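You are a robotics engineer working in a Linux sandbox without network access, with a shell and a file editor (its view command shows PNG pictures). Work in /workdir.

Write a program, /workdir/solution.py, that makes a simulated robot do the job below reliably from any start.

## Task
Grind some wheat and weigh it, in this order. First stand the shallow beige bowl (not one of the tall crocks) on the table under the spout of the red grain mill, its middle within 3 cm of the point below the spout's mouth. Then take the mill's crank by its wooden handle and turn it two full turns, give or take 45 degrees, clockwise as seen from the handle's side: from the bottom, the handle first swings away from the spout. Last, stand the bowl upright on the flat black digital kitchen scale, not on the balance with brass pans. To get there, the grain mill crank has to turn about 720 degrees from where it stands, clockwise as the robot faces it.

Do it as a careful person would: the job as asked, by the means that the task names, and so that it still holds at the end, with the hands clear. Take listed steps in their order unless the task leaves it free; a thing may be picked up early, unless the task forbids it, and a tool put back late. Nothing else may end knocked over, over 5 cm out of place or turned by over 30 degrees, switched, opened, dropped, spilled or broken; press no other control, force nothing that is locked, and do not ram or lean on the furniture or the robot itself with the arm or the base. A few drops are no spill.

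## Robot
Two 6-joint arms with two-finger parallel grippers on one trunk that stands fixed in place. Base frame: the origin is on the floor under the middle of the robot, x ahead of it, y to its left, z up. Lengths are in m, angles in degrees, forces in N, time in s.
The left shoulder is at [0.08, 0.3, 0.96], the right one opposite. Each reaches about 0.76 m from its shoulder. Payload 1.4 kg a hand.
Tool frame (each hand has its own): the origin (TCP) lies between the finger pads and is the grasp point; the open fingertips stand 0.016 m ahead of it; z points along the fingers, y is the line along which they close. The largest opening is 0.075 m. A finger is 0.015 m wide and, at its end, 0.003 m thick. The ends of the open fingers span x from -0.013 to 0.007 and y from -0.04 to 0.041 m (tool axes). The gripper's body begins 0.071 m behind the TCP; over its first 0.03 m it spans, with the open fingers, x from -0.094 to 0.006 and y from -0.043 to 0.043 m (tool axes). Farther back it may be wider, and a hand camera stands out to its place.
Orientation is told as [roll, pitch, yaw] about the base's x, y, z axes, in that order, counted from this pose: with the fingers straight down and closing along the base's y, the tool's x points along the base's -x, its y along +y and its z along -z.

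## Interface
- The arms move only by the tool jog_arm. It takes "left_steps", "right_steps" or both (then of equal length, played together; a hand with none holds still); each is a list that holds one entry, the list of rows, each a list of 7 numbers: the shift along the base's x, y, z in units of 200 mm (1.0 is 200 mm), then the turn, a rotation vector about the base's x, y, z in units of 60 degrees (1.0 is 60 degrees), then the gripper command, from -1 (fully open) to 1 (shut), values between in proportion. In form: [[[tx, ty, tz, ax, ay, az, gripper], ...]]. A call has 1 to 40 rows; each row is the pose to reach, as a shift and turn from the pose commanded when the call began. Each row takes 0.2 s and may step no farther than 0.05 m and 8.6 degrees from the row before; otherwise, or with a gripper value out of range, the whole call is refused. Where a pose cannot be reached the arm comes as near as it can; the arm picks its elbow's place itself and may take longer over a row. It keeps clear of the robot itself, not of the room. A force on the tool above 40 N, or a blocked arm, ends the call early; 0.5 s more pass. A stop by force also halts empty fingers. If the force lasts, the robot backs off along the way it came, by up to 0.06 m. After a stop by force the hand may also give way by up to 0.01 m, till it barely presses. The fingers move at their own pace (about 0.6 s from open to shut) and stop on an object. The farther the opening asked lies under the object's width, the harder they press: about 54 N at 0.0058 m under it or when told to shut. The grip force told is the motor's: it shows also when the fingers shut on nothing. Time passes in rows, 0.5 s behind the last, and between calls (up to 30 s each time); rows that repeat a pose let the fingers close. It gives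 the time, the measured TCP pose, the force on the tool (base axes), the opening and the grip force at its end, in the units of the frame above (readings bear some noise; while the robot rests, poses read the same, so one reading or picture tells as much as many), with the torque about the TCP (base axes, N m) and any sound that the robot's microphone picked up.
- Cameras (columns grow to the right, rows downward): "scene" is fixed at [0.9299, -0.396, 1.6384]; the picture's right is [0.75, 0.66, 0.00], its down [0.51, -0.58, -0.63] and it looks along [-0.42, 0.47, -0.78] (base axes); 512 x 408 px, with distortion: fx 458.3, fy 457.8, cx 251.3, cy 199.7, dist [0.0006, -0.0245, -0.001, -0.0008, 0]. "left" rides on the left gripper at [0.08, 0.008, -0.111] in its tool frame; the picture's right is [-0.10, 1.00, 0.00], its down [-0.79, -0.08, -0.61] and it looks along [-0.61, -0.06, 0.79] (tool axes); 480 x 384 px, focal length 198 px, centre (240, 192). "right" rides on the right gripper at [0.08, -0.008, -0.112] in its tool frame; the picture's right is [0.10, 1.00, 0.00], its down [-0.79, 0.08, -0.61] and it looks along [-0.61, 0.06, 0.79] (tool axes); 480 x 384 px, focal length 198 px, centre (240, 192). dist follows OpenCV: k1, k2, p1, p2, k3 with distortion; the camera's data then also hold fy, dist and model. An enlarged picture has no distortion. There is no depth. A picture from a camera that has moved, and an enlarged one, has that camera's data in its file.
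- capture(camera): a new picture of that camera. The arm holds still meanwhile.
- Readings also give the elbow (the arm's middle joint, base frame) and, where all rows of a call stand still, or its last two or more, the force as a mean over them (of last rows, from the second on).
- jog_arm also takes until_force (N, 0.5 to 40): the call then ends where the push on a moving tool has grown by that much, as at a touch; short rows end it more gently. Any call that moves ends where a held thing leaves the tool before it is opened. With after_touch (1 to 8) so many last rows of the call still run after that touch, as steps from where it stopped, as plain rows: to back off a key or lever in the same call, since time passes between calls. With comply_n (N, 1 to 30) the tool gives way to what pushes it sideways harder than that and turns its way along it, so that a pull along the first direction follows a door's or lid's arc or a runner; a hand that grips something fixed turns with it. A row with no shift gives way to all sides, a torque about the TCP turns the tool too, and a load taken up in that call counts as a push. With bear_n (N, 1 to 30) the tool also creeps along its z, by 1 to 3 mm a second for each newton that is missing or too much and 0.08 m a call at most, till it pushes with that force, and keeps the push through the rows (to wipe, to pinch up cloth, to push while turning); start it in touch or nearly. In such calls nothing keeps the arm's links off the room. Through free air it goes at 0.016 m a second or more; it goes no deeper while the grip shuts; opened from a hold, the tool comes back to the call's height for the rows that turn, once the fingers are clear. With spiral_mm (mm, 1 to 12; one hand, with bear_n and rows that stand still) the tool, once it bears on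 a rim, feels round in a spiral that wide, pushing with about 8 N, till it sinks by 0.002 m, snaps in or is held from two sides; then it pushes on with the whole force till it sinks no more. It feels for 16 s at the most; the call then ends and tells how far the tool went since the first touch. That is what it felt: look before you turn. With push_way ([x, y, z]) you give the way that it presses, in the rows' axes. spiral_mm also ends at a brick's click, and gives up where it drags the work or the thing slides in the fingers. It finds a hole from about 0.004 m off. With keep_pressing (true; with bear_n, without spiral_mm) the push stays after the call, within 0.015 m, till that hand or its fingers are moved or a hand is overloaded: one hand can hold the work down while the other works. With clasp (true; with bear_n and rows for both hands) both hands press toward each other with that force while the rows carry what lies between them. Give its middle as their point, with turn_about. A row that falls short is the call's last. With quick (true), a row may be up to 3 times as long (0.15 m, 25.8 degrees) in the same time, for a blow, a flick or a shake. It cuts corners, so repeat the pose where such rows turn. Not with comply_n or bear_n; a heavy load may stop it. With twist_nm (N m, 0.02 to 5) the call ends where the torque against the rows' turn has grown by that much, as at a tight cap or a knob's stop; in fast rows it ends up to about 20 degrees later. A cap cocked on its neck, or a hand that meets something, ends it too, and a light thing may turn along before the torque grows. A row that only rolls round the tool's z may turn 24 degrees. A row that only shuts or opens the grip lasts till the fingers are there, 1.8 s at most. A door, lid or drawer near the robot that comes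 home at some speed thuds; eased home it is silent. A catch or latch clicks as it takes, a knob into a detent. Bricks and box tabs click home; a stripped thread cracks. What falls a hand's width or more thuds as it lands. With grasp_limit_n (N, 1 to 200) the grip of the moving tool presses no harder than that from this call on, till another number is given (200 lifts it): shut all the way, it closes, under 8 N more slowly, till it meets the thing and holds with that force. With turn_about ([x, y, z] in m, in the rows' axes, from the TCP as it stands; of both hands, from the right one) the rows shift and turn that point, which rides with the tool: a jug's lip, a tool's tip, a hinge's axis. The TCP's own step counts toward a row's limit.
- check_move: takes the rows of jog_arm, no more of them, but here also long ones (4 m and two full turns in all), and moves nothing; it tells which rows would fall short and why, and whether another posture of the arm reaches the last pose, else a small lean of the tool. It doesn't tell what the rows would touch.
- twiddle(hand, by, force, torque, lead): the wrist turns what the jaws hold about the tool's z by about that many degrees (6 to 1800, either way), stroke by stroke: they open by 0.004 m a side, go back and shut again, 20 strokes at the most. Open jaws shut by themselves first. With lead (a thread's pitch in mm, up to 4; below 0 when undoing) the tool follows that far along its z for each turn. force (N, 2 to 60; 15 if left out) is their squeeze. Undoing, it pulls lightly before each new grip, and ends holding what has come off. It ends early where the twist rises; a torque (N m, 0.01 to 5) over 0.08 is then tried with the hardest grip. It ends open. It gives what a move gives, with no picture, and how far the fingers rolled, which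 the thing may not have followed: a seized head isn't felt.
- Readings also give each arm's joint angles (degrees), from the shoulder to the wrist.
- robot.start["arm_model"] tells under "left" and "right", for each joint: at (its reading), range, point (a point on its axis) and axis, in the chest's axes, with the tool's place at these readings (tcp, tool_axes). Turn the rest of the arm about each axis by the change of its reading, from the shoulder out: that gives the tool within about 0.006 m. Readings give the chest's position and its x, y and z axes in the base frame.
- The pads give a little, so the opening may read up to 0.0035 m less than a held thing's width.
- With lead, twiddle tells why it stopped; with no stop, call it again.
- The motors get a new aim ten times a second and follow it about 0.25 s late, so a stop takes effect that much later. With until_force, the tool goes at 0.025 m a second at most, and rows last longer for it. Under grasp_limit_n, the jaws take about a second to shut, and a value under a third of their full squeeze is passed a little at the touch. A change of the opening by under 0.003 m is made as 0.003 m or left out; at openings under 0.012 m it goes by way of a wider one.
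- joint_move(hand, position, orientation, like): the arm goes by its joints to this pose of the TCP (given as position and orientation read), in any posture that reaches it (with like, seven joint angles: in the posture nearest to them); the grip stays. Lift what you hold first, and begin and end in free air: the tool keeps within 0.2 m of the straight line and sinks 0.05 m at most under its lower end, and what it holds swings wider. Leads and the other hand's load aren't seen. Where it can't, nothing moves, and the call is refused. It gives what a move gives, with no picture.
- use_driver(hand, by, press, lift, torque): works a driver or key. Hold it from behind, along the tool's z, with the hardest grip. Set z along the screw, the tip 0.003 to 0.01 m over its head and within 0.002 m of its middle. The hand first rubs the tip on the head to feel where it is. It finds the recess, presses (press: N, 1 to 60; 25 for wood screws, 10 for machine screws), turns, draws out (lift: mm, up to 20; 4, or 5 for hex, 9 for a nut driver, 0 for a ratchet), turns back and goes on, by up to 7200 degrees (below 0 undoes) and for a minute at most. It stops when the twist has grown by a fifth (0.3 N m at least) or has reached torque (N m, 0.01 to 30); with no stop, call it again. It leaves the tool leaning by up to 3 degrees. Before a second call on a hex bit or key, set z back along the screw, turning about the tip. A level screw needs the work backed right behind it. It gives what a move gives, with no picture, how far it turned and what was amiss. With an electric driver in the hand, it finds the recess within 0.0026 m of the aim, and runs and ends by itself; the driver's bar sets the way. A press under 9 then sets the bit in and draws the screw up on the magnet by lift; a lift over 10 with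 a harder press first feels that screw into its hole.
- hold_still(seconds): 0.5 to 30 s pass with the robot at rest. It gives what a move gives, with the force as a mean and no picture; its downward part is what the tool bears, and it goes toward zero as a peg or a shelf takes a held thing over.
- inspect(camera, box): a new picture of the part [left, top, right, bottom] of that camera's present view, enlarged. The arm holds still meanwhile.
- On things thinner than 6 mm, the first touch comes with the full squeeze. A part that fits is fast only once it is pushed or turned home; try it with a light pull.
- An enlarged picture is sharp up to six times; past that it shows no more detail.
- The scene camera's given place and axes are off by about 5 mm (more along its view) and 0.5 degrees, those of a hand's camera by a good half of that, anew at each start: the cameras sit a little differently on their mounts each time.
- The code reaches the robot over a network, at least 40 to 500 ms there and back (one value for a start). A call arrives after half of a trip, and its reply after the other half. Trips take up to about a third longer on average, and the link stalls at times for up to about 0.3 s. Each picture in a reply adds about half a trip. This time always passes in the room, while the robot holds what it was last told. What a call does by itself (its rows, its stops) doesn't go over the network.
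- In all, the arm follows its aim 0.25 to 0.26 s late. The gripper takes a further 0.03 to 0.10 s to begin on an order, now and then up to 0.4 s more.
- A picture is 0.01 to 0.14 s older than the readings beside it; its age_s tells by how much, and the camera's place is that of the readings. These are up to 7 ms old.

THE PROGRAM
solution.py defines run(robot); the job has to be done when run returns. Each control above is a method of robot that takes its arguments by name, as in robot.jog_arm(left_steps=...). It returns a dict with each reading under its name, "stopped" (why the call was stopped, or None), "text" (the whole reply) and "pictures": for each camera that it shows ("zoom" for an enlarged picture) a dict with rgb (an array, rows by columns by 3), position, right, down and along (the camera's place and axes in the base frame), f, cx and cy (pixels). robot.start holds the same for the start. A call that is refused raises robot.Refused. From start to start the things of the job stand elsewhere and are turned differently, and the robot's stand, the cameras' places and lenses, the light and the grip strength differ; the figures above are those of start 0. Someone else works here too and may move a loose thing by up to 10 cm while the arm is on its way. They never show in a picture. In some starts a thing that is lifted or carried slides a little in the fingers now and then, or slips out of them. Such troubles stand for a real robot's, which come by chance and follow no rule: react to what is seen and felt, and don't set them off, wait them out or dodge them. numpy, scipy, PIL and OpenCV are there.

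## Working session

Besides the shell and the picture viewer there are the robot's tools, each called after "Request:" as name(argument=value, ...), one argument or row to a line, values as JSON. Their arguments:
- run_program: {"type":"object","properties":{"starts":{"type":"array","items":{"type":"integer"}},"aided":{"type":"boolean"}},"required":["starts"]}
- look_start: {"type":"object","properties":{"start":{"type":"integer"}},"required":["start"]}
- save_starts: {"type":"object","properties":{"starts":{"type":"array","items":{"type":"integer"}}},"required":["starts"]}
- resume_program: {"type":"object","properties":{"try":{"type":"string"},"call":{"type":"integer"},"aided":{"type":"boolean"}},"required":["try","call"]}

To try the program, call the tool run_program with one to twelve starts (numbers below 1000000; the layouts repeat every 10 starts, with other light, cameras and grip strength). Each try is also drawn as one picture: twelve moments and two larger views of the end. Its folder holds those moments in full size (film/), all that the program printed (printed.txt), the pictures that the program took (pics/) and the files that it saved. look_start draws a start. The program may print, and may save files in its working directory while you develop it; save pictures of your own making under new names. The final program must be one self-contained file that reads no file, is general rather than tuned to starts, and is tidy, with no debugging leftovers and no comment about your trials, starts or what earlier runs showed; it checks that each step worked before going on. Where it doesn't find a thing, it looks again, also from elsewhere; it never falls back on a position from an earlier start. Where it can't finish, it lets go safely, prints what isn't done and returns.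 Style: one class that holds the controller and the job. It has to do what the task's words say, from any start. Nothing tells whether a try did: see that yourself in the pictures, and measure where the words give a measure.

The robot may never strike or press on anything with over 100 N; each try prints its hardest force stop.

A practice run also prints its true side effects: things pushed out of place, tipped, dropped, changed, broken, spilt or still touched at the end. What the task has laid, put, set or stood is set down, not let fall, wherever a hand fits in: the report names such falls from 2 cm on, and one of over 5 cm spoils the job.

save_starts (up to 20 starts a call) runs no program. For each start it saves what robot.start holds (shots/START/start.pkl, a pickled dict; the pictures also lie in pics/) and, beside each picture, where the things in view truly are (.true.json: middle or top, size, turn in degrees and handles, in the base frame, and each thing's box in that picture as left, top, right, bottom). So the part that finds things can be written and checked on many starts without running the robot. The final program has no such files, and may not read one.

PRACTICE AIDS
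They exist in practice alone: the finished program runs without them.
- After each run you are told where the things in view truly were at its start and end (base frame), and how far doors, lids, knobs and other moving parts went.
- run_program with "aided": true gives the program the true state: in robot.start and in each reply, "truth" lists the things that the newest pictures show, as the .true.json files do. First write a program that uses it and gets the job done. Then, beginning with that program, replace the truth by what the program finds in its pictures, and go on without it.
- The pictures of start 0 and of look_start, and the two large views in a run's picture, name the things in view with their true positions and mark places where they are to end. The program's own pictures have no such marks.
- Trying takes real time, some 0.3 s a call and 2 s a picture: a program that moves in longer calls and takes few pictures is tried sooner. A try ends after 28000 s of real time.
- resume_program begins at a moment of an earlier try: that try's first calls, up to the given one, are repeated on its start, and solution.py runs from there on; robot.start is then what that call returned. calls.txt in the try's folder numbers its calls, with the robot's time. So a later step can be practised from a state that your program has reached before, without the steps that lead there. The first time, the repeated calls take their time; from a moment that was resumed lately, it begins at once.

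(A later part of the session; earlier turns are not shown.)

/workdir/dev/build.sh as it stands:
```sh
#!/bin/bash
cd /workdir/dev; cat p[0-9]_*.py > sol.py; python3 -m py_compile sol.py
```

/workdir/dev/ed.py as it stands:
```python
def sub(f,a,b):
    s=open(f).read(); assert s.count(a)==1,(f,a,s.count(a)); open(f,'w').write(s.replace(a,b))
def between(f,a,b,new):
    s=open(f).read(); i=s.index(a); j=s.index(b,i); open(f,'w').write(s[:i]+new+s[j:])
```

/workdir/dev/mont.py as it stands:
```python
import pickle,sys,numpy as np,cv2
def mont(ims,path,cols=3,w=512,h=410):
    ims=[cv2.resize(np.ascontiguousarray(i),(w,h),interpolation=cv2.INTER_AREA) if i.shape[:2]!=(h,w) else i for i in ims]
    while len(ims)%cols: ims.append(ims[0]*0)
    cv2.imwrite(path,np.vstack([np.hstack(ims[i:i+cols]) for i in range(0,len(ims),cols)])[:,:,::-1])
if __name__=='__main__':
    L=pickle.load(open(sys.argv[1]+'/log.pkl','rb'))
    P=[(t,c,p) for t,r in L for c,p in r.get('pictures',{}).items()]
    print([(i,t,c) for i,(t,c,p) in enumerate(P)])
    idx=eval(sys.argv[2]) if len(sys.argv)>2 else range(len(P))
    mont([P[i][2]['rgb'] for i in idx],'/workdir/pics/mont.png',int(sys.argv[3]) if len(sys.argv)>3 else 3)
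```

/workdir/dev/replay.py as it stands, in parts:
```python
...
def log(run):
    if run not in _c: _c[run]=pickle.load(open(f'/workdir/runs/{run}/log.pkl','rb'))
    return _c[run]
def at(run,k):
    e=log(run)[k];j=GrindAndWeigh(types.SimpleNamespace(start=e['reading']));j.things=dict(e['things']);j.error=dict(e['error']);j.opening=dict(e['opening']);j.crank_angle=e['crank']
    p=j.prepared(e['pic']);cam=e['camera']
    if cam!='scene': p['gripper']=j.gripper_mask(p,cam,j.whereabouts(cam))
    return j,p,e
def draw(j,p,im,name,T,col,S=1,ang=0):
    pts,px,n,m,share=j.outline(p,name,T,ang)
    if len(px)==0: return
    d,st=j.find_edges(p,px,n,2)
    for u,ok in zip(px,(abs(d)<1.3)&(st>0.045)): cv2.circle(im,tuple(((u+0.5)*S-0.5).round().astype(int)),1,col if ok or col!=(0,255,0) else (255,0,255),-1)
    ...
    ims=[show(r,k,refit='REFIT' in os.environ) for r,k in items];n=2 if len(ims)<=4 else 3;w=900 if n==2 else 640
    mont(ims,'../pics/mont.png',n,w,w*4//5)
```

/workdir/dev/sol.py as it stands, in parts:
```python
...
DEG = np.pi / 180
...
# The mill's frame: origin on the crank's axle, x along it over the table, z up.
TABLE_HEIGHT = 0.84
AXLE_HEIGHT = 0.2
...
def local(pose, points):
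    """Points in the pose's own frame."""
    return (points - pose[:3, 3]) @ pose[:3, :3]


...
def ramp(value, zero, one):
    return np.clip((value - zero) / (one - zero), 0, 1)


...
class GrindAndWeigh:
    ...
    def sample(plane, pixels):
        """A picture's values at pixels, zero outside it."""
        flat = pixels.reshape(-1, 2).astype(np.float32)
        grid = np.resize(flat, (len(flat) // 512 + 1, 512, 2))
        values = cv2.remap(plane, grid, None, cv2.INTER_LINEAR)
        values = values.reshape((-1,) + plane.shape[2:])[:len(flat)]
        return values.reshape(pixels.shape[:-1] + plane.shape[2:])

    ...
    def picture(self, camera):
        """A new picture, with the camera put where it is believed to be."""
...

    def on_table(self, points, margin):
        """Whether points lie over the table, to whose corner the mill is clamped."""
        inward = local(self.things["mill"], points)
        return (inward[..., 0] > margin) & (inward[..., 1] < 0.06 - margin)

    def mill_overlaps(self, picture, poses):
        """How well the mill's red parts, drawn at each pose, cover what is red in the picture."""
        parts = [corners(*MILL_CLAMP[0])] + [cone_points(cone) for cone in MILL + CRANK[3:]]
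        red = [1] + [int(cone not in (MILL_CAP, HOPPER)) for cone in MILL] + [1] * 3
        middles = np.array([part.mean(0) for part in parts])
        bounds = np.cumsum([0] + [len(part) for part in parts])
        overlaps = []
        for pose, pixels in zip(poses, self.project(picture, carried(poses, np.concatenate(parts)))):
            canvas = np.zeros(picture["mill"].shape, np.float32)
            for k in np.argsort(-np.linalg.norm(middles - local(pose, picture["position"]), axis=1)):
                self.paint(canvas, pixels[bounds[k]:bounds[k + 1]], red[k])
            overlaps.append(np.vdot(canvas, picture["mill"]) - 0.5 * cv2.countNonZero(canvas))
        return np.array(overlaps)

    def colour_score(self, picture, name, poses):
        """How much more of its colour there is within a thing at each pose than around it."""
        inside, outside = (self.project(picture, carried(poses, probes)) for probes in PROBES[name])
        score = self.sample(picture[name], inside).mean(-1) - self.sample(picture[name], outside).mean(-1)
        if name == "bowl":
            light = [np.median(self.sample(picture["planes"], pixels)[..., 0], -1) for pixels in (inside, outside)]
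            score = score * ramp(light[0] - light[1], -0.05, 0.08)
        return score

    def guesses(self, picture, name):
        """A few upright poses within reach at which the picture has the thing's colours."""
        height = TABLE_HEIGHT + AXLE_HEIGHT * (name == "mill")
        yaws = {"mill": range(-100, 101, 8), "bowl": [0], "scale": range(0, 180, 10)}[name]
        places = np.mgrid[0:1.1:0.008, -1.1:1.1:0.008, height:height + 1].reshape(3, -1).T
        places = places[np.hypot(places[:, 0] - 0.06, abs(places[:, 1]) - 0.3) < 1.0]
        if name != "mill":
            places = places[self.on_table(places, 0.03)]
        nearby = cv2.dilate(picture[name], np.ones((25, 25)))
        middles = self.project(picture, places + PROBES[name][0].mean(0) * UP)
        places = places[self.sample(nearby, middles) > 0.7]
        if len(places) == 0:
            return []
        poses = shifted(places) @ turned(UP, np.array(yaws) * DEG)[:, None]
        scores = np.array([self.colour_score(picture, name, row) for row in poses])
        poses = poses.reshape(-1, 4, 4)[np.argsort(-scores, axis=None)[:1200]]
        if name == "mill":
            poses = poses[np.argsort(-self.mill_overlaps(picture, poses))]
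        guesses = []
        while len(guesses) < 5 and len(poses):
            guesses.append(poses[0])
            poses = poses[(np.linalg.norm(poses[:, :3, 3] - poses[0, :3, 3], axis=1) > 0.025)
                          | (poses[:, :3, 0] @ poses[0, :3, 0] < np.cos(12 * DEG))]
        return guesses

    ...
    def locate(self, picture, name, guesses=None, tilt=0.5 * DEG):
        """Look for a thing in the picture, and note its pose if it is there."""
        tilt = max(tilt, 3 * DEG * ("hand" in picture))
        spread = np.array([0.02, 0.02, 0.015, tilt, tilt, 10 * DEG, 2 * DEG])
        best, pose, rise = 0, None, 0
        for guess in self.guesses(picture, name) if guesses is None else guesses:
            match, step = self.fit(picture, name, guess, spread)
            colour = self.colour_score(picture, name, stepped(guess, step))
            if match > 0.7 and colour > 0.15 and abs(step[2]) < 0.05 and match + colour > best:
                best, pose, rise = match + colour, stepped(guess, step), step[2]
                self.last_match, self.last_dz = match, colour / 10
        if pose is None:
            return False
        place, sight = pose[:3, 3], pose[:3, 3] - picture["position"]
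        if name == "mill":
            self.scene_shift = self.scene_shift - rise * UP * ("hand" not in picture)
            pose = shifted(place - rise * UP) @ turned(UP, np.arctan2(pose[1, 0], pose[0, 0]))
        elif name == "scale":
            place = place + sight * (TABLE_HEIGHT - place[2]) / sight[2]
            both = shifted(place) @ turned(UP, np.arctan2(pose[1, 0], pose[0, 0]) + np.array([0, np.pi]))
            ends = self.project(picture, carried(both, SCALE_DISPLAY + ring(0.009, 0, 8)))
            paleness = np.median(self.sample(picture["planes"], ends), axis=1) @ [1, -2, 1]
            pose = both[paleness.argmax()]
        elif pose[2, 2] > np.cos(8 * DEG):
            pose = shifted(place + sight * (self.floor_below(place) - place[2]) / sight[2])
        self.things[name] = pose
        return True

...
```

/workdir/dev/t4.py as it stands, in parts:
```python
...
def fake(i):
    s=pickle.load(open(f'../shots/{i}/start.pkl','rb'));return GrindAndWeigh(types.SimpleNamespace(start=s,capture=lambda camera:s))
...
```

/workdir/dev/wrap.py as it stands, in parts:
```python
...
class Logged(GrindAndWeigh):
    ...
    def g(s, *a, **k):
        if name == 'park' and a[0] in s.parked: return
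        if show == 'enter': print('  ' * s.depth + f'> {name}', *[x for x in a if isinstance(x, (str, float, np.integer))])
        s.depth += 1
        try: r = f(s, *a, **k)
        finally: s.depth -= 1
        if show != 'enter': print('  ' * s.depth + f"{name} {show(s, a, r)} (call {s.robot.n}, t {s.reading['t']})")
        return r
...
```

```bash
cd /workdir; for s in 53 55 56; do echo == $s; grep -v "park\|settle\| move .* True\|relax\|grip \|plan_carry .* ease -" runs/016_start$s/log.txt | sed 's/ F\[[^]]*\]//; s/  */ /g; s/ crank -0.0//; s/ off\[[^]]*\]//' | cut -c1-120; done
```

```text
== 53
[pic 0 call 1 scene] bowl [0.721, -0.156, 0.871] tilt 0
locate mill any [0.673 0.102 1.04 ] tilt 0 match 0.88
[pic 1 call 2 scene] bowl [0.721, -0.156, 0.871] tilt 0
locate bowl any [ 0.708 -0.159 0.84 ] tilt 0 match 0.98
locate scale any [ 0.542 -0.286 0.84 ] tilt 0 match 0.96
> bring_bowl 0.018
 [pic 2 call 3 scene] bowl [0.721, -0.156, 0.871] tilt 0
 locate bowl near [ 0.708 -0.158 0.84 ] tilt 0 match 0.96
 locate scale near [ 0.542 -0.286 0.84 ] tilt 0 match 0.95
 plan_carry right ease 0.75 tip [0. 0. 0. 0.] style 4 places 165..110 (call 3, t 0.0)
 > carry_bowl right
 go right True P[ 0.611 -0.168 0.964] w0.05 f0.2 (call 9, t 30.8)
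 [pic 3 call 10 scene] bowl [0.721, -0.156, 0.871] tilt 0
 locate bowl near [ 0.709 -0.159 0.84 ] tilt 0 match 0.96
 [pic 4 call 11 right] bowl [0.721, -0.156, 0.871] tilt 0
 measure bowl 0.98 [ 8.6 -1.1 -4.3 1.3 -0.4 -1.1 0. ]
 correct True shift [-11.4 1.1 1.1] turn [-1.1 1. -1. ] crank 0.0 (call 11, t 30.8)
 pinch right True P[ 0.655 -0.144 0.893] w0.0045 f53.6 (call 17, t 41.4)
 hover right True P[ 0.594 -0.157 0.93 ] w0.0037 f54.0 (call 22, t 49.8)
PEEK drop [0.638, -0.205, 0.902] tilt 4 P[ 0.594 -0.157 0.93 ] w0.0037 f54.0 call 23
DROP at 0.03222695310918082
PEEK dropped [0.64, -0.198, 0.88] tilt 14 P[ 0.604 -0.154 0.95 ] w0.05 f0.0 call 26
 [pic 5 call 33 scene] bowl [0.64, -0.198, 0.88] tilt 14
 locate bowl near NO
 locate bowl any NO
 locate bowl {'tilt': 0.20943951023931956} [ 0.618 -0.209 0.847] tilt 15 match 0.98
 locate scale near [ 0.542 -0.287 0.84 ] tilt 0 match 0.97
FAKE scale
 plan_carry left ease 0.06 tip [0. 0. 0. 0.] style 6 places 85..80 (call 33, t 76.0)
 plan_carry right ease 0.97 tip [0. 0. 0. 0.] style 11 places 225..225 (call 33, t 76.0)
 > carry_bowl right
 go right True P[ 0.566 -0.228 0.989] w0.05 f0.1 (call 37, t 98.8)
 [pic 6 call 38 scene] bowl [0.64, -0.198, 0.88] tilt 14
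 locate bowl near [ 0.618 -0.209 0.847] tilt 15 match 0.98
 [pic 7 call 39 right] bowl [0.64, -0.198, 0.88] tilt 14
 measure bowl 0.92 [ 2.8 5.2 0.3 2. -4. 0.7 0. ]
 correct True shift [-17.3 -6.2 -2.7] turn [ 2.5 2.4 -3.5] crank 0.0 (call 39, t 98.8)
 pinch right True P[ 0.597 -0.241 0.914] w0.005 f54.5 (call 44, t 107.9)
 hover right True P[ 0.503 -0.239 0.932] w0.0035 f53.8 (call 49, t 118.7)
 [pic 8 call 50 scene] bowl [0.547, -0.19, 0.893] tilt 4
 locate scale near NO
 locate scale any NO
 set_down right None P[ 0.507 -0.24 0.926] w0.0035 f54.5 (call 52, t 123.5)
 [pic 9 call 53 scene] bowl [0.553, -0.188, 0.89] tilt 2
 locate bowl near [ 0.541 -0.192 0.858] tilt 0 match 0.92
 [pic 10 call 60 scene] bowl [0.552, -0.188, 0.889] tilt 0
 locate bowl near [ 0.541 -0.191 0.858] tilt 0 match 0.97
 locate scale near NO
 locate scale any [ 0.541 -0.284 0.84 ] tilt 0 match 0.98
 plan_carry left ease 0.58 tip [0. 0. 0. 0.] style 13 places 185..180 (call 60, t 147.3)
 plan_carry right ease 0.94 tip [0. 0. 0. 0.] style 4 places 90..90 (call 60, t 147.3)
 > carry_bowl right
 go right True P[ 0.526 -0.096 0.992] w0.0495 f0.1 (call 64, t 170.5)
 [pic 11 call 65 scene] bowl [0.552, -0.188, 0.889] tilt 0
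 locate bowl near [ 0.541 -0.191 0.858] tilt 0 match 0.97
 [pic 12 call 66 right] bowl [0.552, -0.188, 0.889] tilt 0
 measure bowl 0.94 [-9.9 2.3 0.3 -2.6 0.5 -0. 0. ]
 correct True shift [-7.1 -7.5 -1.6] turn [ 0.8 1.9 -1.6] crank 0.0 (call 66, t 170.5)
 pinch right True P[ 0.545 -0.116 0.912] w0.007 f53.8 (call 71, t 179.7)
 hover right True P[ 0.532 -0.196 0.931] w0.0067 f54.0 (call 76, t 190.4)
 [pic 13 call 77 scene] bowl [0.533, -0.261, 0.904] tilt 4
 locate scale near [ 0.543 -0.284 0.84 ] tilt 0 match 0.97
 set_down right None P[ 0.528 -0.195 0.917] w0.0067 f54.2 (call 79, t 194.5)
 [pic 14 call 80 scene] bowl [0.529, -0.262, 0.892] tilt 4
 locate bowl near [ 0.517 -0.27 0.858] tilt 0 match 0.90
 plan_carry right ease 0.94 tip [0. 0. 0. 0.] style 4 places 90..90 (call 80, t 194.5)
 hover right True P[ 0.541 -0.199 0.938] w0.0067 f53.9 (call 86, t 207.4)
 [pic 15 call 87 scene] bowl [0.542, -0.264, 0.911] tilt 5
 locate scale near [ 0.543 -0.284 0.84 ] tilt 0 match 0.96
 set_down right None P[ 0.538 -0.197 0.918] w0.0067 f53.8 (call 89, t 211.8)
 [pic 16 call 90 scene] bowl [0.539, -0.265, 0.892] tilt 5
 locate bowl near [ 0.526 -0.272 0.858] tilt 0 match 0.85
 [pic 17 call 97 scene] bowl [0.539, -0.263, 0.889] tilt 0
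 locate bowl near [ 0.528 -0.266 0.858] tilt 0 match 1.00
 locate scale near [ 0.543 -0.285 0.84 ] tilt 0 match 0.96
bowl placed
== 55
[pic 0 call 1 scene] bowl [0.728, -0.472, 0.871] tilt 0
locate mill any [ 0.537 -0.109 1.04 ] tilt 0 match 0.90
[pic 1 call 2 scene] bowl [0.728, -0.472, 0.871] tilt 0
locate bowl any [ 0.721 -0.471 0.84 ] tilt 0 match 0.94
locate scale any [ 0.416 -0.587 0.84 ] tilt 0 match 0.98
> bring_bowl 0.018
 [pic 2 call 3 scene] bowl [0.728, -0.472, 0.871] tilt 0
 locate bowl near [ 0.721 -0.471 0.84 ] tilt 0 match 0.93
 locate scale near [ 0.416 -0.587 0.84 ] tilt 0 match 0.98
 plan_carry right ease 0.93 tip [0. 0. 0. 0.] style 12 places 205..170 (call 3, t 0.0)
 > carry_bowl right
 go right True P[ 0.619 -0.466 0.956] w0.0499 f0.1 (call 10, t 34.7)
 [pic 3 call 11 scene] bowl [0.728, -0.472, 0.871] tilt 0
 locate bowl near [ 0.721 -0.471 0.84 ] tilt 0 match 0.93
 [pic 4 call 12 right] bowl [0.728, -0.472, 0.871] tilt 0
 measure bowl 0.78 [ 4.9 -7.5 -1.3 0.2 -2.1 0.9 0. ]
 correct True shift [-6.6 6.6 -0.4] turn [ 2. 0.5 -1. ] crank 0.0 (call 12, t 34.7)
 pinch right True P[ 0.666 -0.503 0.894] w0.0055 f59.9 (call 18, t 42.4)
 hover right True P[ 0.47 -0.566 0.933] w0.0053 f59.5 (call 24, t 53.7)
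PEEK drop [0.527, -0.533, 0.906] tilt 2 P[ 0.47 -0.566 0.933] w0.0053 f59.5 call 25
DROP at 0.030985926366761313
PEEK dropped [0.531, -0.53, 0.88] tilt 15 P[ 0.48 -0.571 0.949] w0.0499 f0.1 call 28
 [pic 5 call 34 scene] bowl [0.531, -0.53, 0.88] tilt 15
 locate bowl near NO
 locate bowl any NO
 locate bowl {'tilt': 0.20943951023931956} [ 0.522 -0.526 0.839] tilt 13 match 0.96
 locate scale near [ 0.416 -0.587 0.84 ] tilt 0 match 0.98
FAKE scale
 plan_carry right ease 0.95 tip [0. 0. 0. 0.] style 9 places 220..220 (call 34, t 70.5)
 > carry_bowl right
 go right True P[ 0.475 -0.566 0.988] w0.0499 f0.0 (call 37, t 86.3)
 [pic 6 call 38 scene] bowl [0.531, -0.53, 0.88] tilt 15
 locate bowl near [ 0.523 -0.524 0.836] tilt 13 match 0.99
 [pic 7 call 39 right] bowl [0.531, -0.53, 0.88] tilt 15
 measure bowl 0.90 [-0. 2.6 11.6 -3.1 1.2 -0.1 0. ]
 correct True shift [ -4.8 8.5 -14.8] turn [-0.6 2. 0.2] crank 0.0 (call 39, t 86.3)
 pinch right True P[ 0.486 -0.568 0.92 ] w0.005 f60.3 (call 44, t 93.0)
 hover right True P[ 0.36 -0.547 0.949] w0.005 f60.0 (call 50, t 103.2)
 [pic 8 call 51 scene] bowl [0.41, -0.503, 0.92] tilt 5
 locate scale near NO
 locate scale any [ 0.416 -0.587 0.84 ] tilt 0 match 0.96
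 plan_carry right ease 0.94 tip [0. 0. 0. 0.] style 9 places 220..145 (call 51, t 103.2)
 hover right True P[ 0.356 -0.538 0.951] w0.005 f60.3 (call 57, t 113.4)
 [pic 9 call 58 scene] bowl [0.407, -0.573, 0.923] tilt 5
 locate scale near [ 0.416 -0.587 0.84 ] tilt 0 match 0.97
 set_down right None P[ 0.348 -0.533 0.923] w0.005 f59.8 (call 60, t 116.5)
 [pic 10 call 61 scene] bowl [0.4, -0.566, 0.893] tilt 7
 locate bowl near [ 0.401 -0.566 0.858] tilt 0 match 0.84
 plan_carry right ease 0.94 tip [0. 0. 0. 0.] style 9 places 145..145 (call 61, t 116.5)
 hover right True P[ 0.349 -0.541 0.945] w0.005 f59.9 (call 66, t 126.3)
 [pic 11 call 67 scene] bowl [0.401, -0.574, 0.914] tilt 7
 locate scale near [ 0.416 -0.587 0.84 ] tilt 0 match 0.97
 set_down right None P[ 0.344 -0.538 0.926] w0.005 f60.6 (call 69, t 129.2)
 [pic 12 call 70 scene] bowl [0.396, -0.569, 0.895] tilt 9
 locate bowl near [ 0.398 -0.569 0.858] tilt 0 match 0.70
 plan_carry right ease 0.94 tip [0. 0. 0. 0.] style 9 places 145..145 (call 70, t 129.2)
 hover right True P[ 0.351 -0.543 0.947] w0.005 f59.6 (call 75, t 139.1)
 [pic 13 call 76 scene] bowl [0.402, -0.575, 0.914] tilt 9
 locate scale near [ 0.416 -0.587 0.84 ] tilt 0 match 0.97
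 set_down right None P[ 0.349 -0.539 0.928] w0.005 f60.8 (call 78, t 142.0)
 [pic 14 call 79 scene] bowl [0.399, -0.572, 0.895] tilt 10
 locate bowl near NO
 [pic 15 call 85 scene] bowl [0.395, -0.57, 0.889] tilt 0
 locate bowl near [ 0.392 -0.57 0.858] tilt 0 match 0.97
 locate scale near [ 0.416 -0.587 0.84 ] tilt 0 match 0.97
bowl placed
== 56
[pic 0 call 1 scene] bowl [0.764, -0.38, 0.871] tilt 0
locate mill any [0.691 0.035 1.04 ] tilt 0 match 0.87
[pic 1 call 2 scene] bowl [0.764, -0.38, 0.871] tilt 0
locate bowl any [ 0.769 -0.381 0.84 ] tilt 0 match 0.97
locate scale any [ 0.536 -0.426 0.84 ] tilt 0 match 0.98
> bring_bowl 0.018
 [pic 2 call 3 scene] bowl [0.764, -0.38, 0.871] tilt 0
 locate bowl near [ 0.769 -0.381 0.84 ] tilt 0 match 0.95
 locate scale near [ 0.536 -0.426 0.84 ] tilt 0 match 0.96
 plan_carry right ease 0.27 tip [0. 0. 0. 0.] style 5 places 105..100 (call 3, t 0.0)
 > carry_bowl right
 go right True P[ 0.699 -0.311 0.959] w0.05 f0.0 (call 11, t 40.3)
 [pic 3 call 12 scene] bowl [0.764, -0.38, 0.871] tilt 0
 locate bowl near [ 0.769 -0.381 0.84 ] tilt 0 match 0.95
 [pic 4 call 13 right] bowl [0.764, -0.38, 0.871] tilt 0
 measure bowl 0.82 [-1.6 3. 0.5 -0.9 -2.7 0.1 0. ]
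 correct True shift [ 1.4 -3.1 -6. ] turn [-1.3 2.3 1. ] crank 0.0 (call 13, t 40.3)
 pinch right True P[ 0.749 -0.313 0.901] w0.0053 f56.9 (call 18, t 47.7)
 hover right True P[ 0.613 -0.331 0.939] w0.005 f57.1 (call 27, t 61.6)
PEEK drop [0.635, -0.392, 0.905] tilt 5 P[ 0.613 -0.331 0.939] w0.005 f57.1 call 28
DROP at 0.008165016440963985
PEEK dropped [0.643, -0.381, 0.883] tilt 20 P[ 0.624 -0.332 0.955] w0.0498 f0.1 call 31
 [pic 5 call 37 scene] bowl [0.643, -0.381, 0.883] tilt 20
 locate bowl near NO
 locate bowl any NO
 locate bowl {'tilt': 0.20943951023931956} [ 0.636 -0.395 0.853] tilt 23 match 0.97
 locate scale near [ 0.539 -0.425 0.84 ] tilt 0 match 0.92
FAKE scale
 plan_carry right ease 0.97 tip [0. 0. 0. 0.] style 11 places 225..225 (call 37, t 83.3)
 > carry_bowl right
 go right True P[ 0.586 -0.391 1.013] w0.0498 f0.0 (call 41, t 103.5)
 [pic 6 call 42 scene] bowl [0.643, -0.381, 0.883] tilt 20
 locate bowl near [ 0.64 -0.391 0.856] tilt 23 match 0.98
 [pic 7 call 43 right] bowl [0.643, -0.381, 0.883] tilt 20
 measure bowl 0.93 [-5.3 -4.9 -4.8 3.8 -3.9 -0.2 0. ]
 correct True shift [ 5.8 1. -2.6] turn [ 2.3 2.4 -3.1] crank 0.0 (call 43, t 103.5)
 pinch right True P[ 0.598 -0.421 0.93 ] w0.007 f57.3 (call 47, t 110.2)
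 hover right True P[ 0.474 -0.384 0.935] w0.0068 f56.6 (call 52, t 120.2)
 [pic 8 call 53 scene] bowl [0.524, -0.34, 0.908] tilt 1
 locate scale near NO
 locate scale any NO
 set_down right None P[ 0.469 -0.385 0.915] w0.0068 f56.9 (call 55, t 124.1)
 [pic 9 call 56 scene] bowl [0.519, -0.339, 0.889] tilt 0
 locate bowl near [ 0.525 -0.341 0.858] tilt 0 match 0.96
 plan_carry right ease 0.97 tip [0. 0. 0. 0.] style 11 places 225..225 (call 56, t 124.1)
 hover right True P[ 0.476 -0.381 0.938] w0.0068 f56.7 (call 61, t 134.6)
 [pic 10 call 62 scene] bowl [0.525, -0.337, 0.909] tilt 1
 locate scale near NO
 locate scale any NO
 set_down right None P[ 0.473 -0.381 0.917] w0.0067 f56.6 (call 64, t 138.9)
 [pic 11 call 65 scene] bowl [0.523, -0.336, 0.889] tilt 1
 locate bowl near [ 0.528 -0.339 0.858] tilt 0 match 0.93
 [pic 12 call 71 scene] bowl [0.522, -0.337, 0.889] tilt 0
 locate bowl near [ 0.528 -0.339 0.858] tilt 0 match 0.97
 locate scale near NO
 locate scale any NO
 [pic 13 call 72 scene] bowl [0.522, -0.337, 0.889] tilt 0
 locate scale near NO
 locate scale any NO
 [pic 14 call 76 left] bowl [0.522, -0.337, 0.889] tilt 0
 locate scale near NO
 locate scale any [ 0.818 -0.895 0.84 ] tilt 0 match 0.76
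 stopover [ 0.644 -0.368 0.84 ] (call 76, t 172.9)
 plan_carry right ease 0.93 tip [0. 0. 0. 0.] style 3 places 105..105 (call 76, t 172.9)
 > carry_bowl right
 go right True P[ 0.477 -0.259 0.991] w0.0504 f0.0 (call 82, t 207.2)
 [pic 15 call 83 scene] bowl [0.522, -0.337, 0.889] tilt 0
 locate bowl near [ 0.506 -0.358 0.84 ] tilt 0 match 0.92
 [pic 16 call 87 scene] bowl [0.522, -0.337, 0.889] tilt 0
 locate bowl near [ 0.506 -0.358 0.84 ] tilt 0 match 0.98
 locate scale near NO
 locate scale any NO
 [pic 17 call 88 scene] bowl [0.522, -0.337, 0.889] tilt 0
 locate scale near NO
 locate scale any NO
 [pic 18 call 92 left] bowl [0.522, -0.337, 0.889] tilt 0
 locate scale near NO
 locate scale any [ 0.797 -0.911 0.84 ] tilt 0 match 0.75
 stopover [ 0.644 -0.368 0.84 ] (call 92, t 239.4)
 plan_carry right ease 0.93 tip [0. 0. 0. 0.] style 5 places 55..55 (call 92, t 239.4)
 > carry_bowl right
 go right True P[ 0.513 -0.262 0.962] w0.0504 f0.1 (call 99, t 276.1)
 [pic 19 call 100 scene] bowl [0.522, -0.337, 0.889] tilt 0
 locate bowl near [ 0.507 -0.359 0.84 ] tilt 0 match 0.95
 [pic 20 call 101 right] bowl [0.522, -0.337, 0.889] tilt 0
 measure bowl 0.83 [17.4 18.2 18. -2.9 2.1 2.2 0. ]
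 correct True shift [-14.4 -19.9 -21.7] turn [2.1 2.8 1.1] crank 0.0 (call 101, t 276.1)
 pinch right True P[ 0.558 -0.28 0.909] w0.0064 f57.3 (call 106, t 284.1)
 hover right True P[ 0.692 -0.29 0.946] w0.0061 f56.9 (call 114, t 296.8)
 set_down right None P[ 0.689 -0.285 0.895] w0.0061 f57.1 (call 116, t 300.8)
 [pic 21 call 124 scene] bowl [0.652, -0.339, 0.871] tilt 0
 locate bowl near [ 0.656 -0.341 0.84 ] tilt 0 match 0.98
 locate scale near NO
 locate scale any [ 0.541 -0.423 0.84 ] tilt 0 match 0.89
 plan_carry right ease 0.93 tip [0. 0. 0. 0.] style 3 places 110..105 (call 124, t 328.7)
 > carry_bowl right
 go right True P[ 0.619 -0.246 0.993] w0.0497 f0.0 (call 128, t 349.5)
 [pic 22 call 129 scene] bowl [0.652, -0.339, 0.871] tilt 0
 locate bowl near [ 0.656 -0.341 0.84 ] tilt 0 match 0.97
 [pic 23 call 130 right] bowl [0.652, -0.339, 0.871] tilt 0
 measure bowl 0.96 [-15.4 -8.6 -19.1 -4. -0.3 -0.9 0. ]
 correct True shift [ 0.1 -7.4 0.2] turn [-1.4 1.5 2.9] crank 0.0 (call 130, t 349.5)
 pinch right True P[ 0.63 -0.273 0.892] w0.0036 f57.3 (call 134, t 356.2)
 hover right True P[ 0.506 -0.335 0.933] w0.0036 f56.5 (call 138, t 365.6)
 [pic 24 call 139 scene] bowl [0.522, -0.396, 0.907] tilt 4
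 locate scale near [ 0.535 -0.43 0.84 ] tilt 0 match 0.92
 set_down right None P[ 0.503 -0.333 0.916] w0.0036 f56.7 (call 141, t 369.6)
 [pic 25 call 142 scene] bowl [0.518, -0.397, 0.891] tilt 4
 locate bowl near [ 0.521 -0.405 0.858] tilt 0 match 0.89
 plan_carry right ease 0.93 tip [0. 0. 0. 0.] style 3 places 105..105 (call 142, t 369.6)
 hover right True P[ 0.511 -0.34 0.937] w0.0036 f56.9 (call 148, t 381.1)
 [pic 26 call 149 scene] bowl [0.527, -0.401, 0.911] tilt 4
 locate scale near [ 0.534 -0.43 0.84 ] tilt 0 match 0.90
 set_down right None P[ 0.51 -0.338 0.916] w0.0036 f57.1 (call 151, t 384.8)
 [pic 27 call 152 scene] bowl [0.526, -0.401, 0.891] tilt 4
 locate bowl near [ 0.528 -0.409 0.858] tilt 0 match 0.93
 [pic 28 call 158 scene] bowl [0.525, -0.4, 0.889] tilt 0
 locate bowl near [ 0.529 -0.403 0.858] tilt 0 match 0.95
 locate scale near [ 0.534 -0.43 0.84 ] tilt 0 match 0.87
bowl placed
```

```bash
cd /workdir/dev; export OMP_NUM_THREADS=1; cat t4.py; cat > t27.py <<'EOF'
from replay import *
for run,k in [('016_start56',8),('016_start56',10),('016_start56',12),('016_start56',14),('016_start56',16),('016_start56',18),('016_start53',8),('016_start53',10),('016_start55',8),('016_start51',-1),('016_start55',-1)]:
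    j,p,e=at(run,k);j.things.update(e.get('found',{}) if 'scale' not in e.get('found',{}) else {n:v for n,v in e['found'].items() if n!='scale'})
    true=log(run)[1]['found']['scale']
    G=j.guesses(p,'scale');ok=j.locate(p,'scale')
    print(run,k,e['camera'],ok,(j.things['scale'][:3,3]-true[:3,3])*1e3 if ok else '', round(j.last_match,2) if ok else '',[(round(np.linalg.norm(g[:3,3]-true[:3,3])*1e3),round(np.degrees(np.arccos(min(1,abs(g[:3,0]@true[:3,0]))))),round(float(j.colour_score(p,'scale',g)),2)) for g in G],'true score',round(float(j.colour_score(p,'scale',true)),2))
EOF
python3 t27.py; python3 replay.py 016_start56 '[8,12,14]' 016_start53 '[8]'
```

```text
import sys,time,pickle,types
from sol import *
from plan import layout
from multiprocessing import Pool
def fake(i):
    s=pickle.load(open(f'../shots/{i}/start.pkl','rb'));return GrindAndWeigh(types.SimpleNamespace(start=s,capture=lambda camera:s))
def one(i):
    j=fake(i)
    piv,M,b,spot,pan=layout(i);out=[];t=time.time();e0=np.zeros(3)
    for n,X,loc in(('mill',piv,0*UP),('bowl',b-[0,0,.031],0*UP),('scale',pan,SCALE_PAN)):
        if (n=="mill" or "mill" in j.things) and j.locate(j.picture('scene'),n):
            T=j.things[n];e=(carried(T,loc)-X)*1000;yaw=np.degrees(np.arctan2(*(M.T@T[:3,0])[1::-1]))
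            out.append([j.last_match,*(e-e0)[:2],yaw*(n!='bowl'),j.last_dz*1000])
            if n=='mill': e0=e
        else: out.append([0,99,99,99,0])
    return np.array(out),time.time()-t
if __name__=='__main__':
    idx=eval(sys.argv[1]);res=Pool(2).map(one,idx);A=np.array([r[0] for r in res]);np.set_printoptions(suppress=True,linewidth=200)
    print('time',np.mean([r[1] for r in res]));print('median',np.median(A,0).round(2).tolist());print('median abs',np.median(abs(A),0).round(2).tolist());print('p90',np.percentile(abs(A),90,axis=0).round(2).tolist())
    for i,a in zip(idx,A):
        if a[:,0].min()<0.75 or abs(a[0,1:3]).max()>25 or abs(a[1:,1:3]).max()>10 or abs(a[:,3]).max()>3: print(i,a.round(2).tolist())
016_start56 8 scene False   [(695, 76, 0.59), (697, 74, 0.57), (693, 54, 0.55), (693, 34, 0.54), (697, 14, 0.51)] true score 0.39
016_start56 10 scene False   [(695, 76, 0.59), (697, 74, 0.56), (693, 54, 0.55), (693, 34, 0.54), (697, 14, 0.52)] true score 0.38
016_start56 12 scene False   [(695, 76, 0.59), (697, 74, 0.58), (693, 54, 0.55), (693, 34, 0.54), (697, 14, 0.52)] true score 0.37
016_start56 14 left True [ 282.361 -469.535    0.   ] 0.76 [(551, 16, 0.68), (515, 16, 0.66), (539, 74, 0.62), (568, 74, 0.58), (511, 74, 0.57)] true score -0.04
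016_start56 16 scene False   [(695, 76, 0.59), (697, 74, 0.58), (693, 54, 0.55), (693, 24, 0.54), (693, 4, 0.5)] true score 0.36
016_start56 18 left True [ 260.952 -485.355    0.   ] 0.75 [(533, 16, 0.66), (504, 16, 0.63), (539, 74, 0.62), (569, 16, 0.6), (511, 74, 0.58)] true score -0.03
016_start53 8 scene False   [(46, 5, 0.69), (28, 15, 0.65), (71, 85, 0.62), (40, 35, 0.62), (65, 85, 0.61)] true score 0.5
016_start53 10 scene True [-0.956  1.918  0.   ] 0.98 [(17, 15, 0.67), (40, 5, 0.65), (75, 85, 0.61), (34, 45, 0.6), (22, 35, 0.6)] true score 0.55
016_start55 8 scene True [ 0.004 -0.244  0.   ] 0.96 [(1, 5, 0.81), (16, 15, 0.69), (27, 45, 0.66), (12, 15, 0.65), (25, 35, 0.63)] true score 0.78
016_start51 -1 scene True [ 0.335 -0.201  0.   ] 0.94 [(94, 10, 0.51), (34, 90, 0.51), (2, 10, 0.5), (86, 30, 0.5), (78, 0, 0.49)] true score 0.43
016_start55 -1 scene True [ 0.114 -0.182  0.   ] 0.97 [(9, 5, 0.59), (33, 85, 0.57), (33, 85, 0.56), (25, 55, 0.55), (36, 75, 0.51)] true score 0.54
```

View /workdir/pics/mont.png

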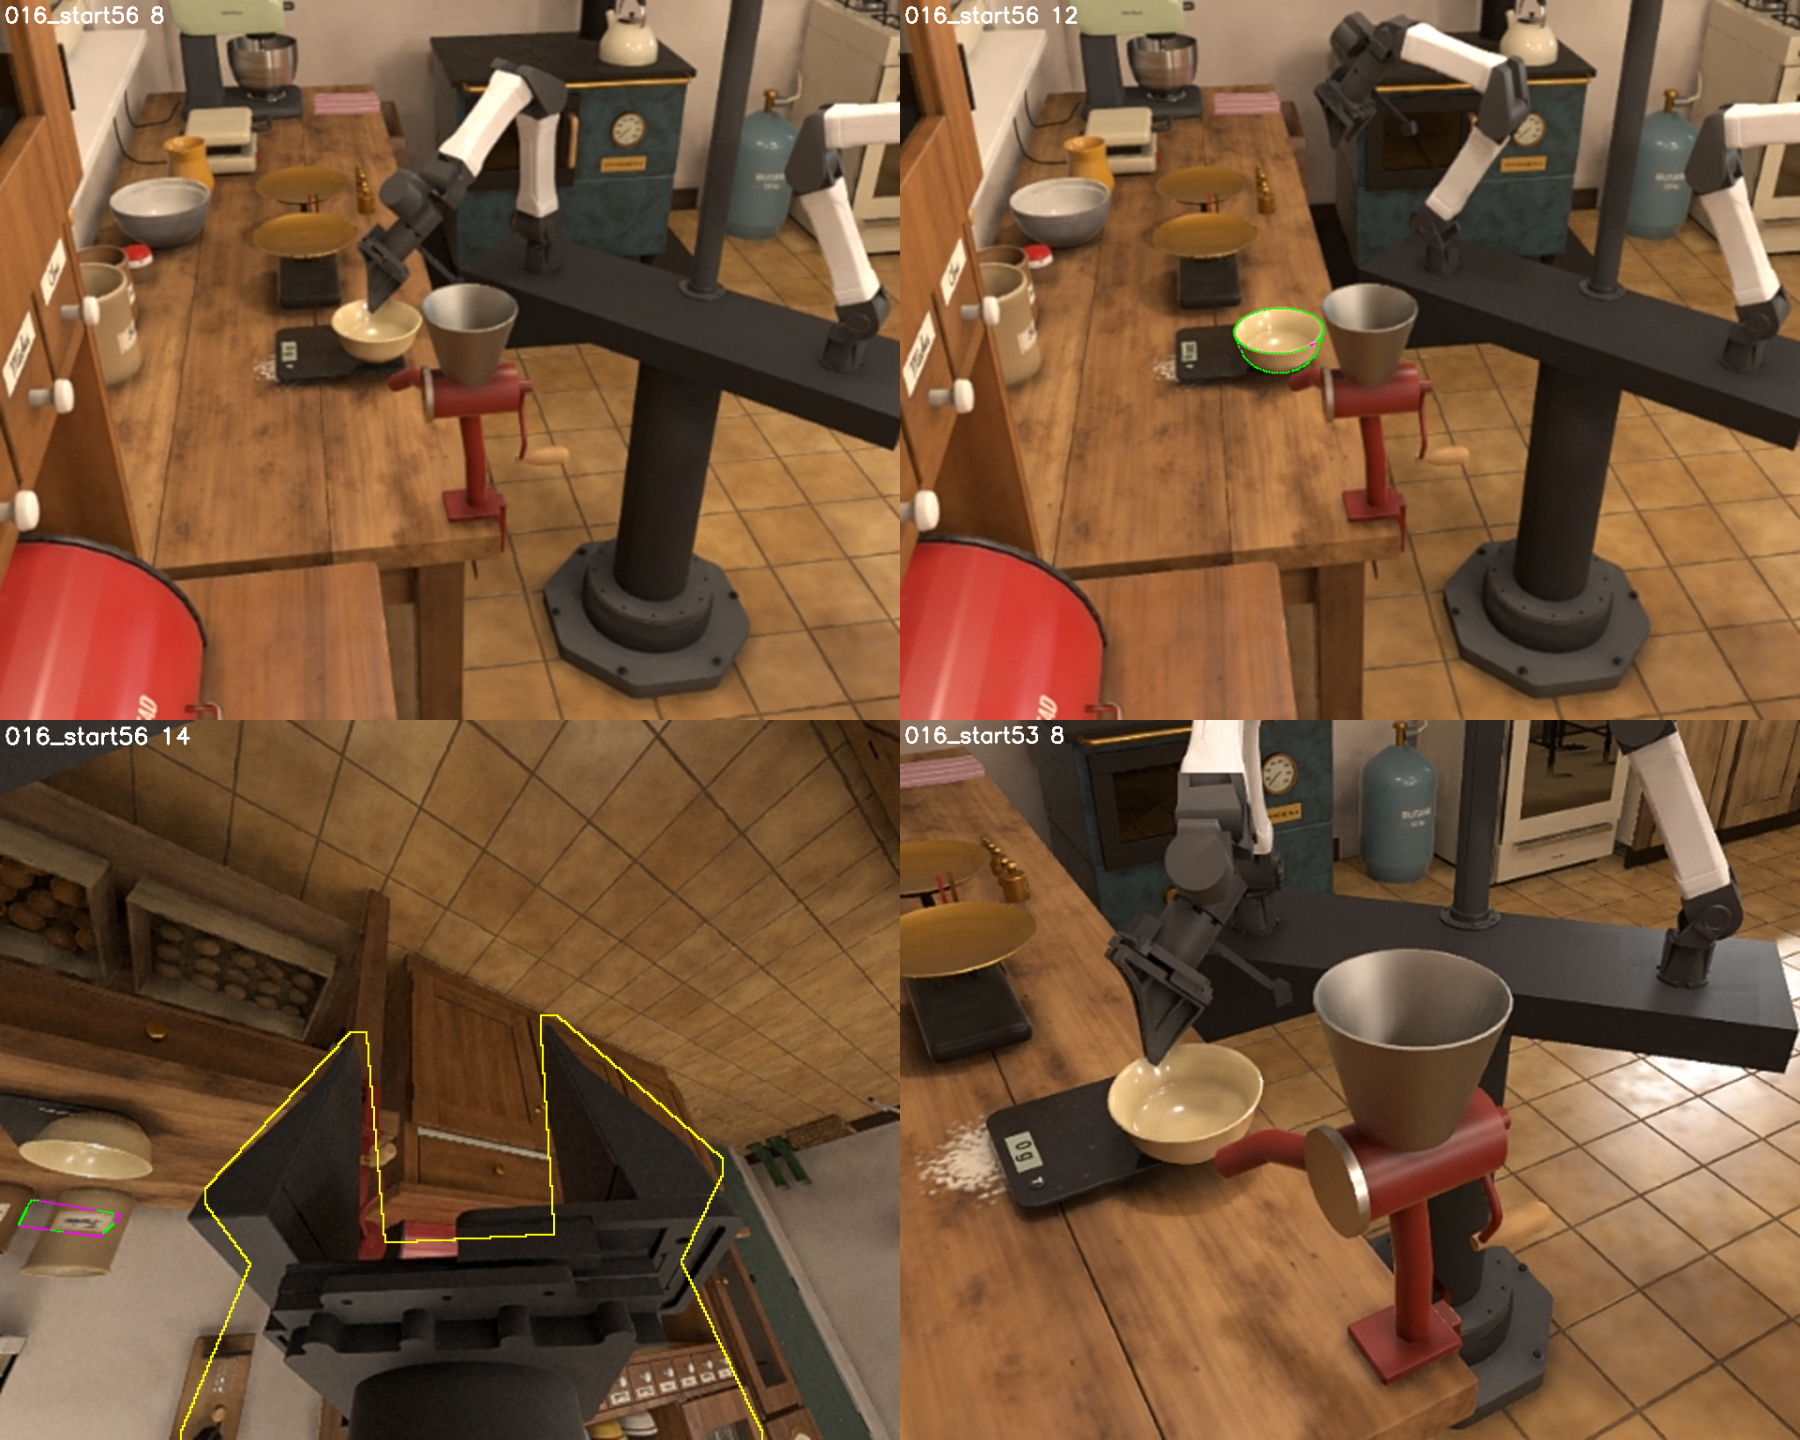

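```bash
cd /workdir/dev; export OMP_NUM_THREADS=1; cat > /tmp/e.py <<'EOF'
import sys; sys.path.insert(0,'/workdir/dev')
from ed import sub, between
sub('p3_see.py','''        score = self.sample(picture[name], inside).mean(-1) - self.sample(picture[name], outside).mean(-1)
        if name == "bowl":
            light = [np.median(self.sample(picture["planes"], pixels)[..., 0], -1) for pixels in (inside, outside)]
            score = score * ramp(light[0] - light[1], -0.05, 0.08)
        return score
''','''        within, around = (self.sample(picture[name], pixels).mean(-1) for pixels in (inside, outside))
        if name == "scale":
            within = within / (1 - 0.85 * self.sample(picture["bowl"], inside).mean(-1))
        if name == "bowl":
            light, ground = (np.median(self.sample(picture["planes"], pixels)[..., 0], -1)
                             for pixels in (inside, outside))
            return (within - around) * ramp(light - ground, -0.05, 0.08)
        return within - around
''')
sub('p3_see.py','''        """How much more of its colour there is within a thing at each pose than around it."""''','''        """How much more of its colour there is within a thing at each pose than around it.

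        The bowl may cover a part of the scale, and it is lighter than the table."""''')
between('p3_see.py','    def on_table(','    def mill_overlaps','''    def on_table(self, points):
        """Whether points lie over the table, to whose corner the mill is clamped."""
        inward = local(self.things["mill"], points)
        return (inward[..., 0] > 0.03) & (inward[..., 0] < TABLE_DEPTH) & (inward[..., 1] < 0.03)

''')
sub('p3_see.py','self.on_table(places, 0.03)','self.on_table(places)')
sub('p1_head.py','TABLE_HEIGHT = 0.84','TABLE_HEIGHT, TABLE_DEPTH = 0.84, 0.6')
sub('p3_see.py','''        tilt = max(tilt, 3 * DEG * ("hand" in picture))
''','''        tilt, needed = (max(tilt, 3 * DEG), 0.8) if "hand" in picture else (tilt, 0.7)
''')
sub('p3_see.py','if match > 0.7 and colour','if match > needed and colour')
EOF
cat ed.py; python3 /tmp/e.py; ./build.sh; grep -n "on_table\|def mill_overlaps" sol.py; python3 t27.py; python3 t4.py 'range(80)'
```

```text
def sub(f,a,b):
    s=open(f).read(); assert s.count(a)==1,(f,a,s.count(a)); open(f,'w').write(s.replace(a,b))
def between(f,a,b,new):
    s=open(f).read(); i=s.index(a); j=s.index(b,i); open(f,'w').write(s[:i]+new+s[j:])
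515:    def on_table(self, points):
520:    def mill_overlaps(self, picture, poses):
555:            places = places[self.on_table(places)]
016_start56 8 scene True [-0.378 -3.132  0.   ] 0.91 [(10, 4, 0.77), (234, 16, 0.74), (13, 34, 0.7), (10, 16, 0.68), (269, 6, 0.68)] true score 0.72
016_start56 10 scene True [-0.018 -3.133  0.   ] 0.94 [(9, 6, 0.74), (239, 16, 0.73), (13, 34, 0.69), (25, 4, 0.68), (234, 36, 0.67)] true score 0.68
016_start56 12 scene True [3.381 0.923 0.   ] 0.88 [(19, 24, 0.89), (24, 24, 0.88), (9, 6, 0.81), (26, 74, 0.75), (2, 54, 0.73)] true score 0.76
016_start56 14 left True [-21.509 -21.657   0.   ] 0.95 [(43, 6, 1.49), (38, 6, 1.44), (61, 26, 1.4), (28, 26, 1.36), (35, 14, 1.33)] true score 0.6
016_start56 16 scene True [ 0.787 -2.606  0.   ] 0.91 [(19, 24, 0.92), (24, 24, 0.9), (10, 6, 0.82), (20, 74, 0.76), (35, 14, 0.74)] true score 0.76
016_start56 18 left True [-23.051 -16.229   0.   ] 0.96 [(43, 6, 1.48), (38, 6, 1.44), (61, 26, 1.38), (28, 26, 1.31), (35, 14, 1.28)] true score 0.6
016_start53 8 scene True [-3.141 -9.635  0.   ] 0.93 [(17, 15, 0.95), (35, 5, 0.94), (16, 5, 0.81), (32, 35, 0.81), (42, 35, 0.79)] true score 0.77
016_start53 10 scene True [-2.952 -9.291  0.   ] 0.94 [(9, 5, 0.94), (23, 5, 0.91), (28, 25, 0.9), (12, 15, 0.83), (35, 5, 0.82)] true score 0.85
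016_start55 8 scene True [ 0.014 -0.243  0.   ] 0.96 [(7, 5, 1.11), (16, 15, 1.0), (81, 25, 0.88), (8, 25, 0.87), (106, 25, 0.86)] true score 1.05
016_start51 -1 scene True [ 0.335 -0.201  0.   ] 0.94 [(2, 10, 1.02), (10, 10, 0.95), (16, 0, 0.88), (78, 0, 0.82), (94, 10, 0.8)] true score 0.88
016_start55 -1 scene True [ 0.116 -0.18   0.   ] 0.97 [(10, 5, 1.15), (17, 5, 1.01), (10, 15, 0.94), (8, 25, 0.83), (33, 85, 0.83)] true score 1.12
time 1.5550273001194
median [[0.9, 1.45, -1.26, -0.12, 77.67], [0.96, -2.51, 1.67, 0.0, 93.7], [0.97, -0.53, 2.41, 0.15, 87.38]]
median abs [[0.9, 4.99, 3.9, 0.31, 77.67], [0.96, 2.52, 2.48, 0.0, 93.7], [0.97, 2.43, 3.73, 0.34, 87.38]]
p90 [[0.93, 11.03, 11.75, 0.84, 85.11], [0.99, 5.24, 5.41, 0.0, 98.25], [0.99, 8.79, 8.53, 0.92, 99.55]]
7 [[0.92, 10.22, 6.12, -0.04, 79.98], [0.94, -1.94, 0.34, 0.0, 86.27], [0.0, 99.0, 99.0, 99.0, 0.0]]
23 [[0.89, -3.38, -1.21, -0.23, 89.52], [0.97, -1.29, 2.45, 0.0, 88.07], [0.89, -166.77, -259.97, 179.74, 97.29]]
43 [[0.91, -7.03, 0.05, 0.14, 81.07], [0.97, -3.3, 0.85, 0.0, 87.37], [0.0, 99.0, 99.0, 99.0, 0.0]]
60 [[0.94, -1.07, 3.21, -0.25, 78.23], [0.98, -2.51, -0.67, 0.0, 58.7], [0.0, 99.0, 99.0, 99.0, 0.0]]
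63 [[0.9, -5.12, -5.87, -0.12, 80.88], [0.95, -5.9, -2.86, 0.0, 96.22], [0.95, -8.77, -10.65, 0.33, 86.06]]
69 [[0.87, 1.55, 1.67, 0.16, 53.29], [0.94, -0.58, 4.52, 0.0, 83.07], [0.0, 99.0, 99.0, 99.0, 0.0]]
71 [[0.87, 0.84, -3.23, -0.29, 78.21], [0.98, -1.67, -2.09, 0.0, 41.64], [0.0, 99.0, 99.0, 99.0, 0.0]]
```

```bash
cd /workdir/dev; export OMP_NUM_THREADS=1; mkdir -p /tmp/old && cat bak2/p?_*.py > /tmp/old/sol.py && cp t4.py plan.py kin.py /tmp/old/ 2>/dev/null; cd /workdir/dev; PYTHONPATH=/workdir/dev python3 /tmp/old/t4.py '[7,23,43,60,63,69,71]'; cat > t28.py <<'EOF'
from t4 import *
from replay import draw
from mont import mont
ims=[]
for i in eval(sys.argv[1]):
    j=fake(i);p=j.picture('scene');j.locate(p,'mill');p=j.picture('scene');j.locate(p,'bowl');ok=j.locate(p,'scale')
    im=cv2.resize(p['rgb'],None,fx=2,fy=2,interpolation=cv2.INTER_CUBIC)
    if ok: draw(j,p,im,'scale',j.things['scale'],(0,255,0),2)
    cv2.putText(im,str(i),(5,35),0,1.2,(255,255,255),2);ims.append(im)
mont(ims,'../pics/mont.png',3,640,512)
EOF
python3 t28.py '[7,23,43,60,69,71]'
```

```text
Traceback (most recent call last):
  File "/tmp/old/t4.py", line 2, in <module>
    from sol import *
  File "/tmp/old/sol.py", line 7, in <module>
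    import cv2
ModuleNotFoundError: No module named 'cv2'
```

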